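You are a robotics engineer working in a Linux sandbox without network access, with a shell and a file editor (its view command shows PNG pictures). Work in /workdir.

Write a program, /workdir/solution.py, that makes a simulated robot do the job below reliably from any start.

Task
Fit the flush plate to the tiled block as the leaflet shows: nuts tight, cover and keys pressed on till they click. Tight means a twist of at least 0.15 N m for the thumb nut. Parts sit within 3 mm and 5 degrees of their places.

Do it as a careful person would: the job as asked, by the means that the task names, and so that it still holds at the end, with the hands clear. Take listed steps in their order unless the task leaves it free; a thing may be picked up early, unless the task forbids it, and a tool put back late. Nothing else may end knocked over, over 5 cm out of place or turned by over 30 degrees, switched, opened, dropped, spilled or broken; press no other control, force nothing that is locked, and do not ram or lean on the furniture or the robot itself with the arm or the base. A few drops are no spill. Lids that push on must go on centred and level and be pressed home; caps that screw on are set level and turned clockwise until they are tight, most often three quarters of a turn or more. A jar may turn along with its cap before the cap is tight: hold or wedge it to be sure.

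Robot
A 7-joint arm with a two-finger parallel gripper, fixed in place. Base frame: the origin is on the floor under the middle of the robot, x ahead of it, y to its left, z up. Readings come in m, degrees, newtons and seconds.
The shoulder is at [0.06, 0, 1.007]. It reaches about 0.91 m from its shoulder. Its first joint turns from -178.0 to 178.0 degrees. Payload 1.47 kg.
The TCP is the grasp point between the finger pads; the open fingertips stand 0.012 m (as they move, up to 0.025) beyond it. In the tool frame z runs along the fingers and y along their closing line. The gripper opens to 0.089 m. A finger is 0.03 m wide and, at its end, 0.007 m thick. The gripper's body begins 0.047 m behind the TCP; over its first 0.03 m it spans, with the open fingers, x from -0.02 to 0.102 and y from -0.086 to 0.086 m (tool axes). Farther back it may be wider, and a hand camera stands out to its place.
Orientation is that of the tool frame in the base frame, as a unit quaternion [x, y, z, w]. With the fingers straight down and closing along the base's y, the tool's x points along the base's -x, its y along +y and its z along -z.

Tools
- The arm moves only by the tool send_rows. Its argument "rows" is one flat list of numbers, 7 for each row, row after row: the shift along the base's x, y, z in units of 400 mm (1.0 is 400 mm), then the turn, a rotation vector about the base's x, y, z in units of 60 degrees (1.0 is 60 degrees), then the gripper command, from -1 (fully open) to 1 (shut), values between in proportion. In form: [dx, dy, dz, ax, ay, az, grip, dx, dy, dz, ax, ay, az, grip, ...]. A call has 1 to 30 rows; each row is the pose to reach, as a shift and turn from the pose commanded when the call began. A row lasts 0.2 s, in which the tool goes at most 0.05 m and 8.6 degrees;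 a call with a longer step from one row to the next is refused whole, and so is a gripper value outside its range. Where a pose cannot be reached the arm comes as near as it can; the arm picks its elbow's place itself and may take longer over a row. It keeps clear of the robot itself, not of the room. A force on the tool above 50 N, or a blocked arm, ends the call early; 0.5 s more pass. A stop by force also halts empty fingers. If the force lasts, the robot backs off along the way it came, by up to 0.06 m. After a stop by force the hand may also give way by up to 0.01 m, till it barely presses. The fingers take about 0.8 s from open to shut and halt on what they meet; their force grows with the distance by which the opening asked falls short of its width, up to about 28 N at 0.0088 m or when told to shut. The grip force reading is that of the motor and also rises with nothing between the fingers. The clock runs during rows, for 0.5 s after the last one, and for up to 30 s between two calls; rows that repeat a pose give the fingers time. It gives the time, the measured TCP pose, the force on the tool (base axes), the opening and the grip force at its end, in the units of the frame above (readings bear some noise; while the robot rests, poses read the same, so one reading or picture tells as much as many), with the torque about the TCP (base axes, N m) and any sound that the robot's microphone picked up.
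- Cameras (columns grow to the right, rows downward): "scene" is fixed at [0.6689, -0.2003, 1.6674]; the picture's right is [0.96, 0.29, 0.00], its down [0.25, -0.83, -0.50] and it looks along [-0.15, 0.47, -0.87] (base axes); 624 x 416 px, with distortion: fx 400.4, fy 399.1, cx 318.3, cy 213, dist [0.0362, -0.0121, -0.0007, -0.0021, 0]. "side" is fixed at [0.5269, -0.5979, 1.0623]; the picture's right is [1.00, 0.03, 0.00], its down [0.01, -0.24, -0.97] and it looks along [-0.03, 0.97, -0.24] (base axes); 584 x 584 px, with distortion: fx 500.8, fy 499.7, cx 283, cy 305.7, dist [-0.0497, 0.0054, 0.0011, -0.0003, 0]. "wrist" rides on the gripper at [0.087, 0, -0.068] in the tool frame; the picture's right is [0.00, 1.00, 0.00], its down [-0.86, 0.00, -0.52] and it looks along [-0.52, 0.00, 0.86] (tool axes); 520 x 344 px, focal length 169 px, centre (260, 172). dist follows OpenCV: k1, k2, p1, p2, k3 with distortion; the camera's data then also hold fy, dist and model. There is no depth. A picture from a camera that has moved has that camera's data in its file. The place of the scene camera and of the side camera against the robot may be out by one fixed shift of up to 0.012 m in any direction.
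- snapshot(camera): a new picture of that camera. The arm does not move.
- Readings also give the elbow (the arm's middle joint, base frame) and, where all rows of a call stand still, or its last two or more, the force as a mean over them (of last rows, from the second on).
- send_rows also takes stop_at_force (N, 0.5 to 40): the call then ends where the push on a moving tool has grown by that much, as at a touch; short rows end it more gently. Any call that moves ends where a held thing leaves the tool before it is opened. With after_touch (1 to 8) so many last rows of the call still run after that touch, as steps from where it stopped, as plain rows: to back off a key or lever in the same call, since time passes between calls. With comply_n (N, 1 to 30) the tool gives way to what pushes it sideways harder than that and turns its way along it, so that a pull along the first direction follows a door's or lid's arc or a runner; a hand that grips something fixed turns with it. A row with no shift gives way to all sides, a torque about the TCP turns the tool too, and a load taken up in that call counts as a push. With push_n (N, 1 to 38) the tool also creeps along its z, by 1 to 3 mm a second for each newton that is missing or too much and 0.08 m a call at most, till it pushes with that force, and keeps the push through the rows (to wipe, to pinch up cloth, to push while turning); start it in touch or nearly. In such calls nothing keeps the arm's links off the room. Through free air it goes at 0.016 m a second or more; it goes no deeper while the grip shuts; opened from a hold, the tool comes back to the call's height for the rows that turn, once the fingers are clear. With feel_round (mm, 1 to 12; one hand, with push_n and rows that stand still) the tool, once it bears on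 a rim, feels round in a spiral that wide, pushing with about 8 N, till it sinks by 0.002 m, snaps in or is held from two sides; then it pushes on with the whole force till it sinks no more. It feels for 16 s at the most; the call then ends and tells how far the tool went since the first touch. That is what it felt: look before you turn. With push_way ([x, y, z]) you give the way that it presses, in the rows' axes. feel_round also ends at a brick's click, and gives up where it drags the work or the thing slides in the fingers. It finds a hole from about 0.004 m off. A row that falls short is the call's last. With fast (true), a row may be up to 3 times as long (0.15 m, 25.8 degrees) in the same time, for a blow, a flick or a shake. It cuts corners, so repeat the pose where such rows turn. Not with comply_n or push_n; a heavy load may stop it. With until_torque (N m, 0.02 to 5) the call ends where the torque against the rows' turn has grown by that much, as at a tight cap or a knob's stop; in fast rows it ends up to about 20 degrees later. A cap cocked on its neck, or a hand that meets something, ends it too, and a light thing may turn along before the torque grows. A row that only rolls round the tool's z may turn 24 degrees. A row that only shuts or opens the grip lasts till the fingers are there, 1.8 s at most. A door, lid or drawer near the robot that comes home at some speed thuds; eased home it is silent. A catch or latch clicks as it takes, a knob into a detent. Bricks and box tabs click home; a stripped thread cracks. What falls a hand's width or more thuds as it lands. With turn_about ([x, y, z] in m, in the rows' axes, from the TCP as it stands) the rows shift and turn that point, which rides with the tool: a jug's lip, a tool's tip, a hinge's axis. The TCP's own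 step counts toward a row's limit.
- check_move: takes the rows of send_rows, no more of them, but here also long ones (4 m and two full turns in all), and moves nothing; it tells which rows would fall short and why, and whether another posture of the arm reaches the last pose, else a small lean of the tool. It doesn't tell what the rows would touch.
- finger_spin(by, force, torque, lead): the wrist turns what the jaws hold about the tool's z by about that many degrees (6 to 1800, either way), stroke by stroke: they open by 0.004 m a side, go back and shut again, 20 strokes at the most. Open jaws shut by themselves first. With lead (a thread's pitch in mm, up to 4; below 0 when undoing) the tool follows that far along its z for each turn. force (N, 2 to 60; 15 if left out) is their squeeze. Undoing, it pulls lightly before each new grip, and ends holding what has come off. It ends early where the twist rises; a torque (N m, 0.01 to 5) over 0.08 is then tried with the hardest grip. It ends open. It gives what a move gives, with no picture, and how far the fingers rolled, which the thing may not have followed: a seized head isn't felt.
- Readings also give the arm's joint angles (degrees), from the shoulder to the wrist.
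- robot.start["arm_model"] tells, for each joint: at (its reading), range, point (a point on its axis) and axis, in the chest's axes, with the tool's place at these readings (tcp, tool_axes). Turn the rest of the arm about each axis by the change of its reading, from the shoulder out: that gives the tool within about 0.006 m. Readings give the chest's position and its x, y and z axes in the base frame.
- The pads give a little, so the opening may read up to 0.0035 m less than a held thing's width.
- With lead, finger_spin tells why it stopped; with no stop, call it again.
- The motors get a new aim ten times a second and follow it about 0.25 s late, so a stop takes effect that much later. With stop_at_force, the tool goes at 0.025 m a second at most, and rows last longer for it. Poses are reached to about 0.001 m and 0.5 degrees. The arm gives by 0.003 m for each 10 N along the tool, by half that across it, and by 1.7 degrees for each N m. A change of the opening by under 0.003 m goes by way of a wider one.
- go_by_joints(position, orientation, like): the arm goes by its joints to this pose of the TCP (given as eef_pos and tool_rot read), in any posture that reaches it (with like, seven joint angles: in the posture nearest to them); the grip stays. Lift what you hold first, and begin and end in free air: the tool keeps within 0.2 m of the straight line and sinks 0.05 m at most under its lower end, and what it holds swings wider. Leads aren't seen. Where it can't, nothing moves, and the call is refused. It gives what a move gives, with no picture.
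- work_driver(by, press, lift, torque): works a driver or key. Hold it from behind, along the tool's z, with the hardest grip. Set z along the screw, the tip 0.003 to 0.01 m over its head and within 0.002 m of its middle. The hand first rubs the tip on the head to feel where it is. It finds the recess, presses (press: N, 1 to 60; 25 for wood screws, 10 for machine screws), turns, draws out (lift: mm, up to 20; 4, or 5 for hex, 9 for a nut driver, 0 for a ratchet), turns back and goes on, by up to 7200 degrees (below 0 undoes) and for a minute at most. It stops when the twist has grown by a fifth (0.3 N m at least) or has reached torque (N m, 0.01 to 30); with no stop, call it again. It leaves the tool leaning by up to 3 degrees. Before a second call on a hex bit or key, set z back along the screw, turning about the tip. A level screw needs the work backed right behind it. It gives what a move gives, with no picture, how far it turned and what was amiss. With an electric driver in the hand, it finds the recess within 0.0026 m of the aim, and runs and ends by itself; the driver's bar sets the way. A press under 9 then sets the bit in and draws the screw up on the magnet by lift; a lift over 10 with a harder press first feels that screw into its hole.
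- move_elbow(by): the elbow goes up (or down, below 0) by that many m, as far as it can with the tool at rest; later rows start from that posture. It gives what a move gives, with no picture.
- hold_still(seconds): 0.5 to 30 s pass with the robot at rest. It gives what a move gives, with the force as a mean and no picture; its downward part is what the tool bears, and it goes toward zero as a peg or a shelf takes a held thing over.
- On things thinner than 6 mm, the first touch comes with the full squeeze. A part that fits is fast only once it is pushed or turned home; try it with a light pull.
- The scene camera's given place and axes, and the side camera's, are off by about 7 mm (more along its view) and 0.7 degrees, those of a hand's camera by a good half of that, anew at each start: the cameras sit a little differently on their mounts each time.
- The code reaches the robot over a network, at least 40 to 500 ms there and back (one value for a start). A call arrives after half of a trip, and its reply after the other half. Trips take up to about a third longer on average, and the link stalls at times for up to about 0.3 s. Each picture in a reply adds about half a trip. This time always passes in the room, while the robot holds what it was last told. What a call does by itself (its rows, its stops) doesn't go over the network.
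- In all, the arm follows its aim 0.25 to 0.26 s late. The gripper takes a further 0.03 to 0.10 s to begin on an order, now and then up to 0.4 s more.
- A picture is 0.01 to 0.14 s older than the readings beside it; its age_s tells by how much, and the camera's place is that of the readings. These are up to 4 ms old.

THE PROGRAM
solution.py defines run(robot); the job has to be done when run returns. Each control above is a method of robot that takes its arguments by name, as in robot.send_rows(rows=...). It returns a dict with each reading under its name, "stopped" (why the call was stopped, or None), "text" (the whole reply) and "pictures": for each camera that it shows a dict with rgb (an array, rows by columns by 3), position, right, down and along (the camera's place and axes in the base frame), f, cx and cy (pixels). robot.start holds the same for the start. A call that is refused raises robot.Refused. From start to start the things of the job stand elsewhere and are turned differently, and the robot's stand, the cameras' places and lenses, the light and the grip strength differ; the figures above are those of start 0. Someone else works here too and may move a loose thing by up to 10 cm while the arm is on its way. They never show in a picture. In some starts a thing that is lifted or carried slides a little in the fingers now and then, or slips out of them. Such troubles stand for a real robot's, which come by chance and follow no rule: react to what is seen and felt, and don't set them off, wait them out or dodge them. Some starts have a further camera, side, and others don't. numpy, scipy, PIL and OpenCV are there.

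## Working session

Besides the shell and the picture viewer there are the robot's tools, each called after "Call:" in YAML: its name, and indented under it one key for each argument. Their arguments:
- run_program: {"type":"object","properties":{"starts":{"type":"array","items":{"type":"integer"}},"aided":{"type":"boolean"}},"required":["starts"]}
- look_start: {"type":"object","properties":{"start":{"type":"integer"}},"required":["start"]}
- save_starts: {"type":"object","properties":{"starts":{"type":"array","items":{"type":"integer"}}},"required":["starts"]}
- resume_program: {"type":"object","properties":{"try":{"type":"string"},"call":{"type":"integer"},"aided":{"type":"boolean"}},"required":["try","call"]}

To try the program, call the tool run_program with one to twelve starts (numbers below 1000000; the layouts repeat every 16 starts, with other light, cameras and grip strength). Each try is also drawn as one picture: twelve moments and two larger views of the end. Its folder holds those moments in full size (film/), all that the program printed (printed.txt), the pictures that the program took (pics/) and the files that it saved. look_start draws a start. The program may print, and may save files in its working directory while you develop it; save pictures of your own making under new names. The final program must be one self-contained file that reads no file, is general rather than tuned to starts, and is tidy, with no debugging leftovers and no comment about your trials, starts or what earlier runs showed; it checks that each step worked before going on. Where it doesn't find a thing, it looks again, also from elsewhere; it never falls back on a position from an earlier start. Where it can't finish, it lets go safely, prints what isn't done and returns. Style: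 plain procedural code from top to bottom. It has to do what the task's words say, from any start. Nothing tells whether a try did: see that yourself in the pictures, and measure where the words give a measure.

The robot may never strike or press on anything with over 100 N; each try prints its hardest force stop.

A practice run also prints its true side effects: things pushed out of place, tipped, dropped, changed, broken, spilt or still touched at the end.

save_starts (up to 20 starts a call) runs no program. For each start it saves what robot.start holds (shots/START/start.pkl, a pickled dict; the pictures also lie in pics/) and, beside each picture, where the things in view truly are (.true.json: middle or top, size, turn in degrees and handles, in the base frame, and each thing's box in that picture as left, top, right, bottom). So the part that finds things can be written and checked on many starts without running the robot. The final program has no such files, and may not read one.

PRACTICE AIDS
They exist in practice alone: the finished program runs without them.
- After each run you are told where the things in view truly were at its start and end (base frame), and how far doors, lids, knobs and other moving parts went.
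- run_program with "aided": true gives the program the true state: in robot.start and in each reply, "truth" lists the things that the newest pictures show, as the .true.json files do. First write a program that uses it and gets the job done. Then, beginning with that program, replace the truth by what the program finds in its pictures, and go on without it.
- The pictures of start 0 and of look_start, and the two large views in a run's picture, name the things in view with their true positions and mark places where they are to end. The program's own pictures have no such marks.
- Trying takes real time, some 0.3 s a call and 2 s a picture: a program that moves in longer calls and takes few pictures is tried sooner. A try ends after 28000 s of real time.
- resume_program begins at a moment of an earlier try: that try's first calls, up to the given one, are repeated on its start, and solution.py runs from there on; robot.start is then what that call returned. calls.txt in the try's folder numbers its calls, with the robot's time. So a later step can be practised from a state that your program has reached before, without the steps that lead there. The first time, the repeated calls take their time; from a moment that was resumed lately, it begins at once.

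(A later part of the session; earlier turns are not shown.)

```bash
cd /workdir/dev; cat p6_parts.py p7_plan.py
```

```text
def poses_of(kind):
    return [thing["pose"] for thing in state["things"] if thing["kind"] == kind and thing["pose"] is not None]


def floor_at(position, kind):
    """The height of what a thing of this kind lies on at this place."""
    larger = list(HEIGHTS)[:min(list(HEIGHTS).index(kind), 5)]
    supports = [(state["block"], "block")][:len(larger)] + [(T, other) for other in larger for T in poses_of(other)]
    tops = [state["table"]]
    for T, other in supports:
        x, y, _ = apply(inv(T), position)
        tops += [T[2, 3] + top for x0, x1, y0, y1, _, top in BOXES[other]
                 if x0 < x < x1 and y0 < y < y1 and min(x1 - x0, y1 - y0) > 21]
    return max(tops)


def looks_like(view, kind, T):
    """Whether the colours at this pose are those of that kind of thing."""
    def colour(points):
        return colour_at(view, T, points[:, :3]) / state["grey"]

    if kind == "nut":
        top, around = colour(ring(0, 0, 0, 7.5, 0)), colour(ring(0, 0, -5, 21, 0))
        return top.max() < 1.35 * top.min() and top.mean() < 1.6 and abs(around - top).max() > 0.12
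    if kind == "rocker" or kind.endswith("key"):
        y = -10.5 if kind == "rocker" else 0
        body, dot = colour(line((0, 14, 0), (0, 28, 0), 0)), colour(ring(0, y, 0, 2, 0))
        return body.max() < 1.35 * body.min() and body.mean() > 1.1 and dot.mean() < 0.9 * body.mean()
    if kind == "holder":
        top = colour(rectangle(-12, 12, -6, 6, 0, 0))
        return top[0] > 1.12 * top[2]
    return True


def search_kind(view, kind, plane, reach, turn, count):
    """Searches for a kind of thing within reach of a plane's origin and up to that turn either way."""
    size = np.linalg.norm(OUTLINES[kind][:, :2], axis=1).max()
    step = max(1.5, reach / 140, size / 45)
    angles = np.arange(-turn, turn, min(10, 150 * step / size))
    return search_outline(view, OUTLINES[kind], plane, (reach + size,) * 2, step, angles, count)


def spot(view, kind, middle, reach, floor):
    """Things of this kind that lie flat within reach of middle in the view, each with its merit."""
    if kind.endswith("rod"):
        return spot_rods([view], kind, middle, reach)
    found, eye = [], view["camera"][:3, 3]
    for score, T in search_kind(view, kind, pose(*middle[:2], floor + HEIGHTS[kind]), reach, SYMMETRY[kind] / 2, 4):
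        if score < 0.4:
            break
        T[:3, 3] += (T[:3, 3] - eye) * (floor_at(T[:3, 3], kind) + HEIGHTS[kind] - T[2, 3]) / (T[2, 3] - eye[2])
        fits = [fit_thing([view], kind, start, (4, 4, 0.3, 0, 0, 0 if kind == "nut" else 6), axes=pose(*T[:3, 3]))
                for start in ([T, T @ pose(yaw=180)] if kind in ("cover", "rocker") else [T])]
        T, quality = max(fits, key=lambda fit: fit[1])
        if score + quality > 1.3 and looks_like(view, kind, T):
            found.append(((score + quality) / 2, T))
    return found


def rod_guesses(eye, point, kind):
    """The ways in which a rod that is seen toward a point may hang in a hole, stand on its head, lie or lean."""
    def on_ray(z):
        return eye + (point - eye) * (z - eye[2]) / (point[2] - eye[2])

    def beside_ray(place):
        return np.linalg.norm(on_ray(place[2]) - place)

    if min(beside_ray(apply(state["block"], (x, -85, 0))) for x in (-26, 26)) < 4:
        return []
    holes = [P @ pose(side * x, 0, 7, roll=-90) for other, x in HOLES.items() for P in poses_of(other) for side in (-1, 1)]
    holes = [T for T in holes if beside_ray(T[:3, 3]) < 8]
    floors = {round(floor_at(on_ray(z + 7) + (x, y, 0), kind), 1) for z in state["table"] + np.arange(0, 80, 5)
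              for x, y in ((0, 0), (12, 0), (-12, 0), (0, 12), (0, -12))}
    ways = [(yaw, slope) for yaw in range(0, 360, 12) for slope in (0, 20)] + [(0, 90)] * (not holes)
    guesses = [pose(*on_ray(floor + 7 + 8 * np.sin(np.radians(slope))), yaw, 0, slope) @ pose(y=-8)
               for floor in floors for yaw, slope in ways]
    return holes + [T for T in guesses if any(abs(floor_at(apply(T, (x, 0, 0)), kind) + 7 - T[2, 3]) < 1 for x in (0, -6, 6))]


def spot_rods(views, kind, middle, reach):
    """Like spot, for the rods: they are known by their colour, however they lie or stand."""
    def merit(T, quality):
        return quality - abs(T[2, 1]) / 12 / len(views)

    plane = pose(*middle[:2], state["table"] + 15)
    flat, points, seen = flatten(tinted(views[0], kind), plane, (reach + 30,) * 2, 1.5)
    count, patches = cv2.connectedComponents(((flat[..., 0] > 20) & seen).astype(np.uint8))
    found = []
    for patch in (points[patches == number] for number in range(1, count)):
        place = apply(plane, patch.mean(0))
        x, y, _ = apply(inv(state["block"]), place)
        if 40 < len(patch) < 900 and (abs(x) > 250 or y < 165):
            guesses = sorted(rod_guesses(views[0]["camera"][:3, 3], place, kind),
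                             key=lambda T: -merit(T, np.mean([overlap(view, kind, T) for view in views])))
            slack = (4, 4, 0.3, 3, 1, 10) if len(views) == 1 else (4, 4, 2, 10, 4, 10)
            fits = [fit_thing(views, kind, T, slack, axes=pose(*T[:3, 3], heading(T[:, 0]))) for T in guesses[:4]]
            found += [(merit(T, quality), T) for T, quality in fits if quality > 0.75]
    return found


def resting(kind, T, boxes):
    """The pose in which a thing comes to rest on the boxes if it is let down at the level pose T."""
    under = np.vstack([box_points((x0 + 2, x1 - 2, y0 + 2, y1 - 2, z0, z0), 5) for x0, x1, y0, y1, z0, _ in BOXES[kind]])
    frames, low, high = boxes
    foot = np.einsum("bij,nj->nbi", frames[:, :3, :2], apply(T, under)[:, :2]) + frames[:, :3, 3]
    ends = (np.array([low, high])[:, None] - foot) / (frames[:, :3, 2] + 1e-9)
    bottom, top = ends.min(0).max(2), ends.max(0).min(2)
    needed = np.where(bottom < top, top, 0).max(1) - under[:, 2]
    z, *slopes = linprog([1, 0, 0], -np.c_[np.ones(len(under)), under[:, :2]], -needed, bounds=[(0, None)] + [(-0.6, 0.6)] * 2).x
    return pose(*T[:2, 3], z, heading(T[:, 0]), *(np.degrees(np.arctan(slopes)) * (-1, 1)))


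def spot_fallen(views, thing, middle):
    """Like spot, for a thing that may have come down on others, and may lie aslant."""
    kind, boxes, view = thing["kind"], obstacles(thing), views[0]
    if kind.endswith("rod"):
        return spot_rods(views, kind, middle, 220)
    spacing, guesses, levels = 25 if kind in LARGE else 15, [], set()
    for x, y, yaw in itertools.product(range(-100, 101, spacing), range(-100, 101, spacing), range(0, SYMMETRY[kind], 30)):
        T = resting(kind, pose(middle[0] + x, middle[1] + y, 0, yaw), boxes)
        if T[2, 3] < state["table"] + 100:
            if lean(T) < 5:
                levels.add(6 * round(T[2, 3] / 6))
            else:
                guesses += search_kind(view, kind, T, spacing / 2 + 5, min(16, SYMMETRY[kind] / 2), 1)
    for level in levels:
        guesses += search_kind(view, kind, pose(*middle[:2], level), 130, SYMMETRY[kind] / 2, 2)
    found = []
    for score, T in sorted(guesses, key=lambda guess: -guess[0])[:24]:
        T, quality = fit_thing(views, kind, T, (4, 4, 6, 6, 6, 4), (6, 4, 3, 2, 1.5, 1.5))
        trace("fallen?", T, score, quality)
        if quality > 0.6 and looks_like(views[0], kind, T):
            found.append((quality, T))
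    return found


def spot_boards(views):
    """The places where green felt fills a board's outline, each with its merit."""
    plane = state["block"] @ pose(z=BOARD_HEIGHT - BLOCK_HEIGHT)
    flats, points, seen = map(np.array, zip(*[flatten(tinted(view, "board"), plane, (640, 360), 4) for view in views]))
    green = ((flats[..., 0] > 35) & seen).sum(0) / np.maximum(seen.sum(0), 1)
    offsets = 4 * (np.arange(-56, 57) + 1j * np.arange(-56, 57)[:, None])
    scores = {}
    for angle in range(0, 180, 2):
        local = offsets * np.exp(-1j * np.radians(angle))
        outside = np.maximum(abs(local.real) - 128, abs(local.imag) - 135.5)
        scores[angle] = correlate(green, (outside < 0) - 3.0 * (abs(outside - 13) < 11)) / (outside < 0).sum()
    fits = [fit_thing(views, "board", shifted(T, z=HEIGHTS["board"] - BOARD_HEIGHT), (3, 3, 0.1, 0, 0, 2))
            for score, T in best_poses(scores, plane, points[0], 2, 220) if score > 0.3]
    return [(quality, T) for T, quality in fits if quality > 0.4]


def assign(things, found):
    """Gives each of the things one of the poses found, the best first, that no twin of it has."""
    for thing in things:
        thing["pose"] = None
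    for thing in things:
        taken = poses_of(thing["kind"])
        free = [one for one in found if all(gap(one[1], T)[0] > 14 for T in taken)]
        if free:
            thing["pose"] = max(free, key=lambda one: one[0])[1]


def look_down(place, height):
    """A picture from that height over the table, with the hand empty."""
    T = pose_over(np.r_[place[:2], state["table"]], height)
    state["grip"] = FULL_OPENING
    if gap(state["aim"], T)[0] > 15:
        travel(T)
    return snapshot()


def spot_all(views, middles):
    """Finds all loose things in the views, the larger first. Boards and holder are then settled."""
    for kind in HEIGHTS:
        things = [thing for thing in state["things"] if thing["kind"] == kind and not thing["settled"]]
        if things:
            assign(things, spot_boards(views) if kind == "board" else
                   [one for view, middle in zip(views, middles) for one in spot(view, kind, middle, 280, state["table"] + 3)])
        for thing in things:
            thing["settled"] = kind not in SEATS and thing["pose"] is not None


def survey():
    """Looks down on the table from place to place till all that is loose is found."""
    views, middles = [], []
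    for places in SURVEYS:
        for x, y in places:
            middles.append(apply(state["block"], (x, y, -BLOCK_HEIGHT)))
            views.append(look_down(middles[-1], 280))
        spot_all(views, middles)
        if all(thing["pose"] is not None for thing in state["things"]):
            return


def find_near(thing):
    """Looks down on where the thing should be and follows it if it is off; gives the view, or None."""
    kind = thing["kind"]
    for _ in range(3):
        before = thing["pose"]
        if before is None:
            return None
        middle = before[:3, 3]
        view = look_down(middle, 225)
        found = spot(view, kind, middle, 130, floor_at(middle, kind))
        T, quality = fit_thing([view], kind, before, (1, 1, 0.3, 0.3, 0.3, 1), (2, 1.5, 1.5))
        if quality > 0.65 and looks_like(view, kind, T):
            found.append((quality + 0.1, T))
        assign([thing], [(merit - gap(T, before)[0] / 400, T) for merit, T in found])
        trace("locate", kind, thing["pose"], len(found), quality)
        if thing["pose"] is not None and gap(thing["pose"], before)[0] < 40:
            return view
    return None


def find_fallen(thing, place):
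    """Looks at a place from above and aslant for the thing, however it lies; gives a view, or None."""
    views = [look_down(place, 270)]
    T = camera_on(np.r_[place[:2], state["table"] + 25], 260, azimuth(place) + 50, 0)
    if posture_for(T) is not None:
        travel(T)
    views.append(snapshot())
    assign([thing], spot_fallen(views, thing, place))
    trace("fallen", thing["pose"]); truth(thing["kind"])
    return find_near(thing)


def locate(thing):
    """Finds the thing: where it should be, else along the way that it was carried, else anywhere."""
    places = [T[:3, 3] for T in (thing["pose"],) if T is not None] + thing.pop("way", [])
    view = find_near(thing)
    for place in places:
        view = view or find_fallen(thing, place)
    if view is None:
        survey()
        view = find_near(thing) or find_fallen(thing, state["block"][:3, 3])
    if view is None:
        raise Trouble("the %s was not found" % thing["kind"])
    return view


def share_in_sight(T, thing, view=None):
    """How much of the thing the wrist camera can see with the tool at T; given a view, past the fingers too."""
    points = apply(thing["pose"], surface(thing["kind"]))
    clear = in_sight((T @ MOUNT)[:3, 3], points, thing["kind"])
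    return (clear & visible(view, project(view, points)) if view else clear).mean()


def look_across(thing):
    """A slanting picture of a rod from its side, which tells its height and its slope."""
    middle = apply(thing["pose"], (0, 10, 0))
    options = []
    for yaw, pitch in itertools.product(range(-120, 121, 15), (0, 12)):
        T = camera_on(middle, 185, azimuth(middle) + yaw, pitch)
        if posture_for(T) is not None:
            across = np.linalg.norm(np.cross(T[:3, 1], thing["pose"][:3, 0]))
            options.append((share_in_sight(T, thing) ** 2 * (0.5 + across) - abs(yaw) / 500 - pitch / 60, T))
    if options:
        travel(max(options, key=lambda option: option[0])[1])
    return snapshot()


def recheck_block():
    """Measures the block again and, if it has moved, moves the fitted parts' poses with it."""
    before = state["block"]
    T, quality = fit_thing([look_down(before[:3, 3], 300)], "block", before, (5, 5, 0.1, 0, 0, 3), (6, 4, 3, 2, 1.5, 1.5))
    trace("block again", T, quality)
    if quality < 0.5:
        T = find_block()[0]
    distance, angle = gap(T, before)
    if distance > 1.5 or angle > 1:
        state["block"] = pose(*T[:2, 3], before[2, 3], heading(T[:, 0]))
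        for thing in state["things"]:
            if thing["settled"] and thing["kind"] in SEATS:
                thing["pose"] = state["block"] @ inv(before) @ thing["pose"]


# ---------------------------------------------------------------- planning a grip

TIGHT = 25.0  # the cost of a grip at which the hand may brush what lies beside the part


def box_points(box, spacing):
    counts = [int(np.ceil((high - low) / spacing)) + 1 for low, high in zip(box[::2], box[1::2])]
    grid = np.stack(np.meshgrid(*[np.linspace(*ends) for ends in zip(box[::2], box[1::2], counts)]), -1).reshape(-1, 3)
    return grid[((grid == box[::2]) | (grid == box[1::2])).any(1)]


@functools.cache
def hand_points(opening):
    """Points on the fingers, the gripper's body, the camera and the wrist, in the tool's frame."""
    tip = finger_length(opening)
    profile = ((0, 7), (5, 7.7), (10, 8.3), (16, 9), (23, 10), (31, 11), (39, 12), (46, 19), (53, 26), (60, 33))
    fingers = [(x, side * (opening / 2 + y), tip - s) for side in (-1, 1) for x in range(-15, 16, 5)
               for s, outer in profile for y in (0, outer)]
    span = opening / 2 + 42
    boxes = [(-25, 27, -span, span, -77, -45), (-38, 38, -55, 55, -150, -70), (-57, 0, -35, 35, -123, -83),
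             (27, 76, -50, 50, -100, -58), (76, 112, -50, 50, -110, -74), (-48, 48, -48, 48, -300, -150)]
    return np.vstack([fingers] + [box_points(box, 25) for box in boxes])


def obstacles(but=None):
    """All known boxes in the room: their frames' inverses, their low and their high corners."""
    block = state["block"]
    placed = [(block, box) for box in BOXES["block"] + [(-900, 900, -400, 500, -90, -BLOCK_HEIGHT)]]
    placed.append((block @ pose(0, 165, -BLOCK_HEIGHT, roll=-20), (-230, 250, 0, 200, -50, 285)))
    placed += [(thing["pose"], box) for thing in state["things"] if thing is not but and thing["pose"] is not None
               for box in BOXES[thing["kind"]]]
    corners = np.array([box for _, box in placed], float)
    return np.array([inv(T) for T, _ in placed]), corners[:, ::2], corners[:, 1::2]


def clearance(points, boxes):
    """The least distance of the points from the boxes. Room above a box counts four times."""
    frames, low, high = boxes
    local = np.einsum("bij,nj->nbi", frames[:, :3, :3], points[points[:, 2] < state["table"] + 290], optimize=True)
    outside = np.maximum(low - frames[:, :3, 3] - local, local + frames[:, :3, 3] - high)
    outside *= np.where(abs(frames[:, :3, 2]) > 0.9, 4, 1)
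    return (np.linalg.norm(np.maximum(outside, 0), axis=2) + np.minimum(outside.max(2), 0)).min(initial=99)


def grip_at(x, y, z, low, yaw, pitch, width, cost=0.0):
    """A grip in the part's frame: the pads centre on (x, y, z), and reach down to the height low."""
    p, depth = np.radians(abs(pitch)), z - low
    back = depth * np.tan(p)
    ahead = min(depth / max(np.tan(p), 1e-6), 30 / np.cos(p) - back)
    side = 1 if pitch >= 0 else -1
    corner = apply(pose(x, y, low, yaw), (-side * (ahead - back) / 2, 0, 0))
    T = hand((0, 0, 0), yaw, pitch)
    return {"pose": shifted(T, *(corner - apply(T, (-15 * side, 0, finger_length(width))))), "width": width,
            "cost": cost + abs(pitch) / 8}


@functools.cache
def fitting_grips(kind):
    """The ways to hold a part so that it can be fitted."""
    pitches = (0, 10, -10, 18, -18)
    if kind == "rocker":
        return [grip_at(0, y, z, low, yaw, pitch, 16, abs(y + 9) / 10 + z / 1.5 + 3.4) for yaw in (90, -90) for pitch in pitches
                for y in (-9, -13) for z, low in ((-5, -13), (-1, -6))]
    if kind == "guide plate":
        return [grip_at(0, 0, 8, 1.6, yaw, pitch, 10) for yaw in (90, -90) for pitch in pitches]
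    if kind == "frame":
        return [grip_at(0, y, 8, 1.6, yaw, pitch, 12) for y in (-49, 49) for yaw in (0, 180) for pitch in pitches]
    if kind == "cover":
        return [grip_at(3.1, 0, -4, -9, yaw, pitch, 11.8) for yaw in (90, -90) for pitch in pitches]
    if kind == "nut":
        return [grip_at(0, 0, -3, -9, yaw, 0, 24) for yaw in range(0, 360, 15)]
    if kind.endswith("key"):
        across = 51 if kind == "large key" else 37
        return [grip_at(0, 0, -2, -6, yaw, 0, 64 if yaw % 180 == 0 else across, 1) for yaw in (0, 90, 180, -90)]
    lying = [grip_at(0, -5 if pitch > -20 else 0, 0, -5.5, -90, pitch, 14, abs(pitch + 18) / 4) for pitch in (-12, -18, -24, -30)]
    hanging = [grip_at(0, 0, 3, -3, yaw, 0, 14) for yaw in range(0, 360, 45)]
    return lying + [dict(grip, pose=pose(roll=90) @ grip["pose"]) for grip in hanging]


@functools.cache
def surface(kind):
    """Points all over a part."""
    if kind == "nut":
        return cylinder(2, *[(z, 12) for z in range(-11, 1)])
    if kind.endswith("rod"):
        return cylinder(1, (-7, 5.8), *[(y, 7) for y in np.linspace(-5.8, 7, 8)], *[(y, 3) for y in range(9, 34, 2)])
    return np.vstack([box_points(box, 20 if kind in LARGE else 2.5) for box in BOXES[kind]])


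def pinch(x, y, z):
    """For points in tool axes about the fingertips: their middle and width between the pads, and how unsafe that hold is."""
    inner, outer = (abs(x) < 13.5) & (z < -1.2), (abs(x) < 16.5) & (z < 0.3)
    low, high = y[inner].min(), y[inner].max()
    width = np.ptp(y[outer])
    sides = [np.c_[x, z][inner & near] for near in (y < low + 0.4, y > high - 0.4)]
    first, last = np.max([side.min(0) for side in sides], 0), np.min([side.max(0) for side in sides], 0)
    wedge, skew = width - (high - low), np.linalg.norm(np.maximum(first - last, 0)) / width
    return (y[outer].min() + y[outer].max()) / 2, width, 4 * wedge + 15 * skew + ((first[0] + last[0]) / 12) ** 2


def moving_grips(thing):
    """The ways to get hold of a small part as it lies, if only to move it to a better place."""
    T = thing["pose"]
    points, grips = surface(thing["kind"]) @ T[:3, :3].T, []
    yaws = np.r_[heading(T[:, 0]) + np.arange(0, 360, 15), heading(state["block"][:, 0]) + np.arange(0, 360, 90)]
    for yaw, (pitch, roll) in itertools.product(yaws, ((0, 0), (18, 0), (-18, 0), (36, 0), (0, 15), (0, -15))):
        axes = hand(T[:3, 3], yaw, pitch, roll)
        x, y, z = (points @ axes[:3, :3]).T
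        for aside, depth in itertools.product(np.arange(x.min() - 8, x.max() + 9, 3), (3.5, 4.5, 7, 11)):
            tip = z[abs(x - aside) < 13].min() + depth
            middle, width, risk = pinch(x - aside, y, z - tip)
            if 5 < width < 76 and risk < 18:
                grips.append({"pose": inv(T) @ axes @ pose(aside, middle, tip - finger_length(width)), "width": round(width),
                              "cost": risk + 20 / depth + width / 9 + abs(pitch) / 8 + abs(roll) / 4 + abs(aside) / 12})
    return grips


def posture_cost(T, width, gaps, boxes):
    """How awkward it is to have the hand at T, and the best of these gaps between pad and part."""
    turned = abs(wrap(hand_angles(T)[0] - azimuth(T[:3, 3])))
    costs = [(np.inf, 0)]
    for spare in gaps if turned < 160 and stretch(T) < LONGEST_STRETCH else ():
        room = clearance(apply(T, hand_points(width + 2 * spare)), boxes)
        if room < -1:
            break
        costs.append(((12 / min(room, 6) if room > 1 else TIGHT + 15 * (1 - room)) + 6 / spare + (turned / 90) ** 2, spare))
    return min(costs)


def usable(thing, start, grips):
    """The best of the grips for which the hand has room and reach. Those like a failed one cost more."""
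    def cost(grip):
        gaps = [gap(grip["pose"], failed) for failed in thing["failed"]]
        return grip["cost"] + 8 * sum(distance < 8 and angle < 20 for distance, angle in gaps)

    boxes, found, roomy = obstacles(thing), [], 0
    for grip in sorted(grips, key=cost):
        T = start @ grip["pose"]
        there, spare = posture_cost(T, grip["width"], (2.5, 4, 6), boxes)
        if there < np.inf and posture_for(T) is not None:
            found.append(dict(grip, cost=cost(grip) + there, spare=spare))
            roomy += there < TIGHT
            if roomy == 60:
                break
    return sorted(found, key=lambda grip: grip["cost"])[:60]


def plan_move(thing, grips, goals):
    """The best of the grips together with a goal that the thing can be brought to, or None."""
    boxes = obstacles(thing)
    options = [dict(grip, goal=goal, cost=grip["cost"] + extra + posture_cost(goal @ grip["pose"], grip["width"], (2,), boxes)[0])
               for grip in grips for goal, extra in goals]
    for option in sorted(options, key=lambda option: option["cost"]):
        if option["cost"] < np.inf and posture_for(option["goal"] @ option["pose"]) is not None:
            return option
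    return None


def plan_fitting(thing, start, goals):
    return plan_move(thing, usable(thing, start, fitting_grips(thing["kind"])), goals)


def free_spots(thing):
    """Free places on the boards where the thing can be set down, the roomiest first."""
    spots = []
    for board in poses_of("board"):
        for x, y in itertools.product(range(-90, 91, 20), range(-100, 101, 20)):
            place = apply(board, (x, y, 0))
            reach = np.linalg.norm(place[:2] - SHOULDER[:2])
            if 330 < reach < 640:
                room = min(free_radius(place, thing), 90)
                spots.append((abs(reach - 470) / 15 + np.linalg.norm(place - state["block"][:3, 3]) / 40 - room, place))
    return [place for _, place in sorted(spots, key=lambda spot: spot[0])]


def free_radius(place, but):
    """How far it is from a place to the nearest thing that stands up from the boards."""
    others = [(state["block"], "block")] + [(thing["pose"], thing["kind"]) for thing in state["things"]
                                            if thing is not but and thing["pose"] is not None and thing["kind"] != "board"]
    return min(np.linalg.norm(np.maximum(0, np.maximum(box[:4:2] - local, local - box[1:4:2])))
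               for T, kind in others for local in [apply(inv(T), place)[:2]] for box in np.array(BOXES[kind]))


def stops_at(place, thing, goals):
    """The poses at a place on a board from which the thing, once let go, can be fitted; each with a cost."""
    floor, stops = state["table"] + BOARD_HEIGHT, []
    slopes = np.clip(Rotation.from_matrix(thing["pose"][:3, :3]).as_euler("ZYX", degrees=True)[1:], -30, 30)
    for yaw in azimuth(place) + np.arange(0, 360, 45):
        onward = plan_fitting(thing, pose(*place[:2], floor + HEIGHTS[thing["kind"]], yaw), goals)
        if onward:
            T = pose(*place[:2], 0, yaw, *slopes)
            stops.append((shifted(T, z=floor + 2 - apply(T, surface(thing["kind"]))[:, 2].min()), onward["cost"]))
    return stops


def plan_staging(thing, goals):
    """A move to a free spot from which the thing can then be taken to one of the goals, or None."""
    kind = thing["kind"]
    grips = usable(thing, thing["pose"], fitting_grips(kind) if kind in LARGE else moving_grips(thing))
    for place in free_spots(thing)[:40:8] if grips else ():
        plan = plan_move(thing, grips, stops_at(place, thing, goals))
        if plan:
            return plan
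    return None


def choose_plan(thing, goals):
    """A plan to fit the thing at once or, where that is too awkward, to move it to a free spot first."""
    direct = plan_fitting(thing, thing["pose"], goals)
    staging = None if direct and direct["cost"] < TIGHT + 8 else plan_staging(thing, goals)
    if not direct and not staging:
        raise Trouble("there is no way to grip the %s" % thing["kind"])
    return dict(staging or direct, final=not staging)


def lowest(T):
    """The height of the lowest point of the hand, and of what it holds, with the tool at T."""
    points = hand_points(round(state["opening"]))
    if state["held"]:
        thing, seat = state["held"]
        points = np.vstack([points] + [apply(seat, box_points(box, 300)) for box in BOXES[thing["kind"]]])
    return apply(T, points)[:, 2].min()


def strained():
    """Whether the elbow or the wrist has strayed far from its middle."""
    joints = state["reply"]["joint angles"]
    return abs(joints[2]) > 35 or abs(joints[4]) > 55 or abs(joints[6]) > 150


def safe_level():
    """A height that is clear of everything on the table."""
    tops = [apply(thing["pose"], box_points(box, 300))[:, 2].max()
            for thing in state["things"] if thing["settled"] for box in BOXES[thing["kind"]]]
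    return 16 + max([state["block"][2, 3] + 13] + tops)


def pass_over(T, within=12.0):
    """Goes up to the safe level, across, and down to T; gently with a rod, which rolls far if it falls."""
    def raised(step):
        return within_reach(shifted(step, z=max(0, level - lowest(step))))

    here, level = state["aim"], safe_level()
    stride = 20.0 if state["held"] and state["held"][0]["kind"].endswith("rod") else 45.0
    up, over = raised(here), raised(T)
    across = [raised(step) for step in path_through([over], stride - 3, start=up)]
    go(*[up][:int(gap(up, here)[0] > 1)], *across, *[T][:int(gap(over, T)[0] > 1)], within=within, stride=stride)


def unwind():
    """Lifts the empty hand and brings the arm back into its easiest posture."""
    here, level = state["aim"], safe_level()
    go(shifted(here, z=max(1, level + 60 - lowest(here))))
    outward = unit(here[:2, 3] - SHOULDER[:2])
    reach = np.clip(np.linalg.norm(here[:2, 3] - SHOULDER[:2]), 380, 580)
    go_upright(hand((*SHOULDER[:2] + reach * outward, level + 100), heading(outward)))


def travel(T, within=12.0):
    """Goes to T over the things on the table. The hand tips onto its side only on the spot."""
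    if np.linalg.norm(T[:2, 3] - state["aim"][:2, 3]) < 8 and gap(state["aim"], T)[1] < 10:
        return go(T, within=within)
    tipped = [P for P in (state["aim"], T) if hand_angles(P)[1] > 50]
    if len(tipped) == 1:
        pass_over(hand(tipped[0][:3, 3] + (0, 0, 30), hand_angles(tipped[0])[0]))
    if strained() and not state["held"]:
        unwind()
    pass_over(T, within)
```

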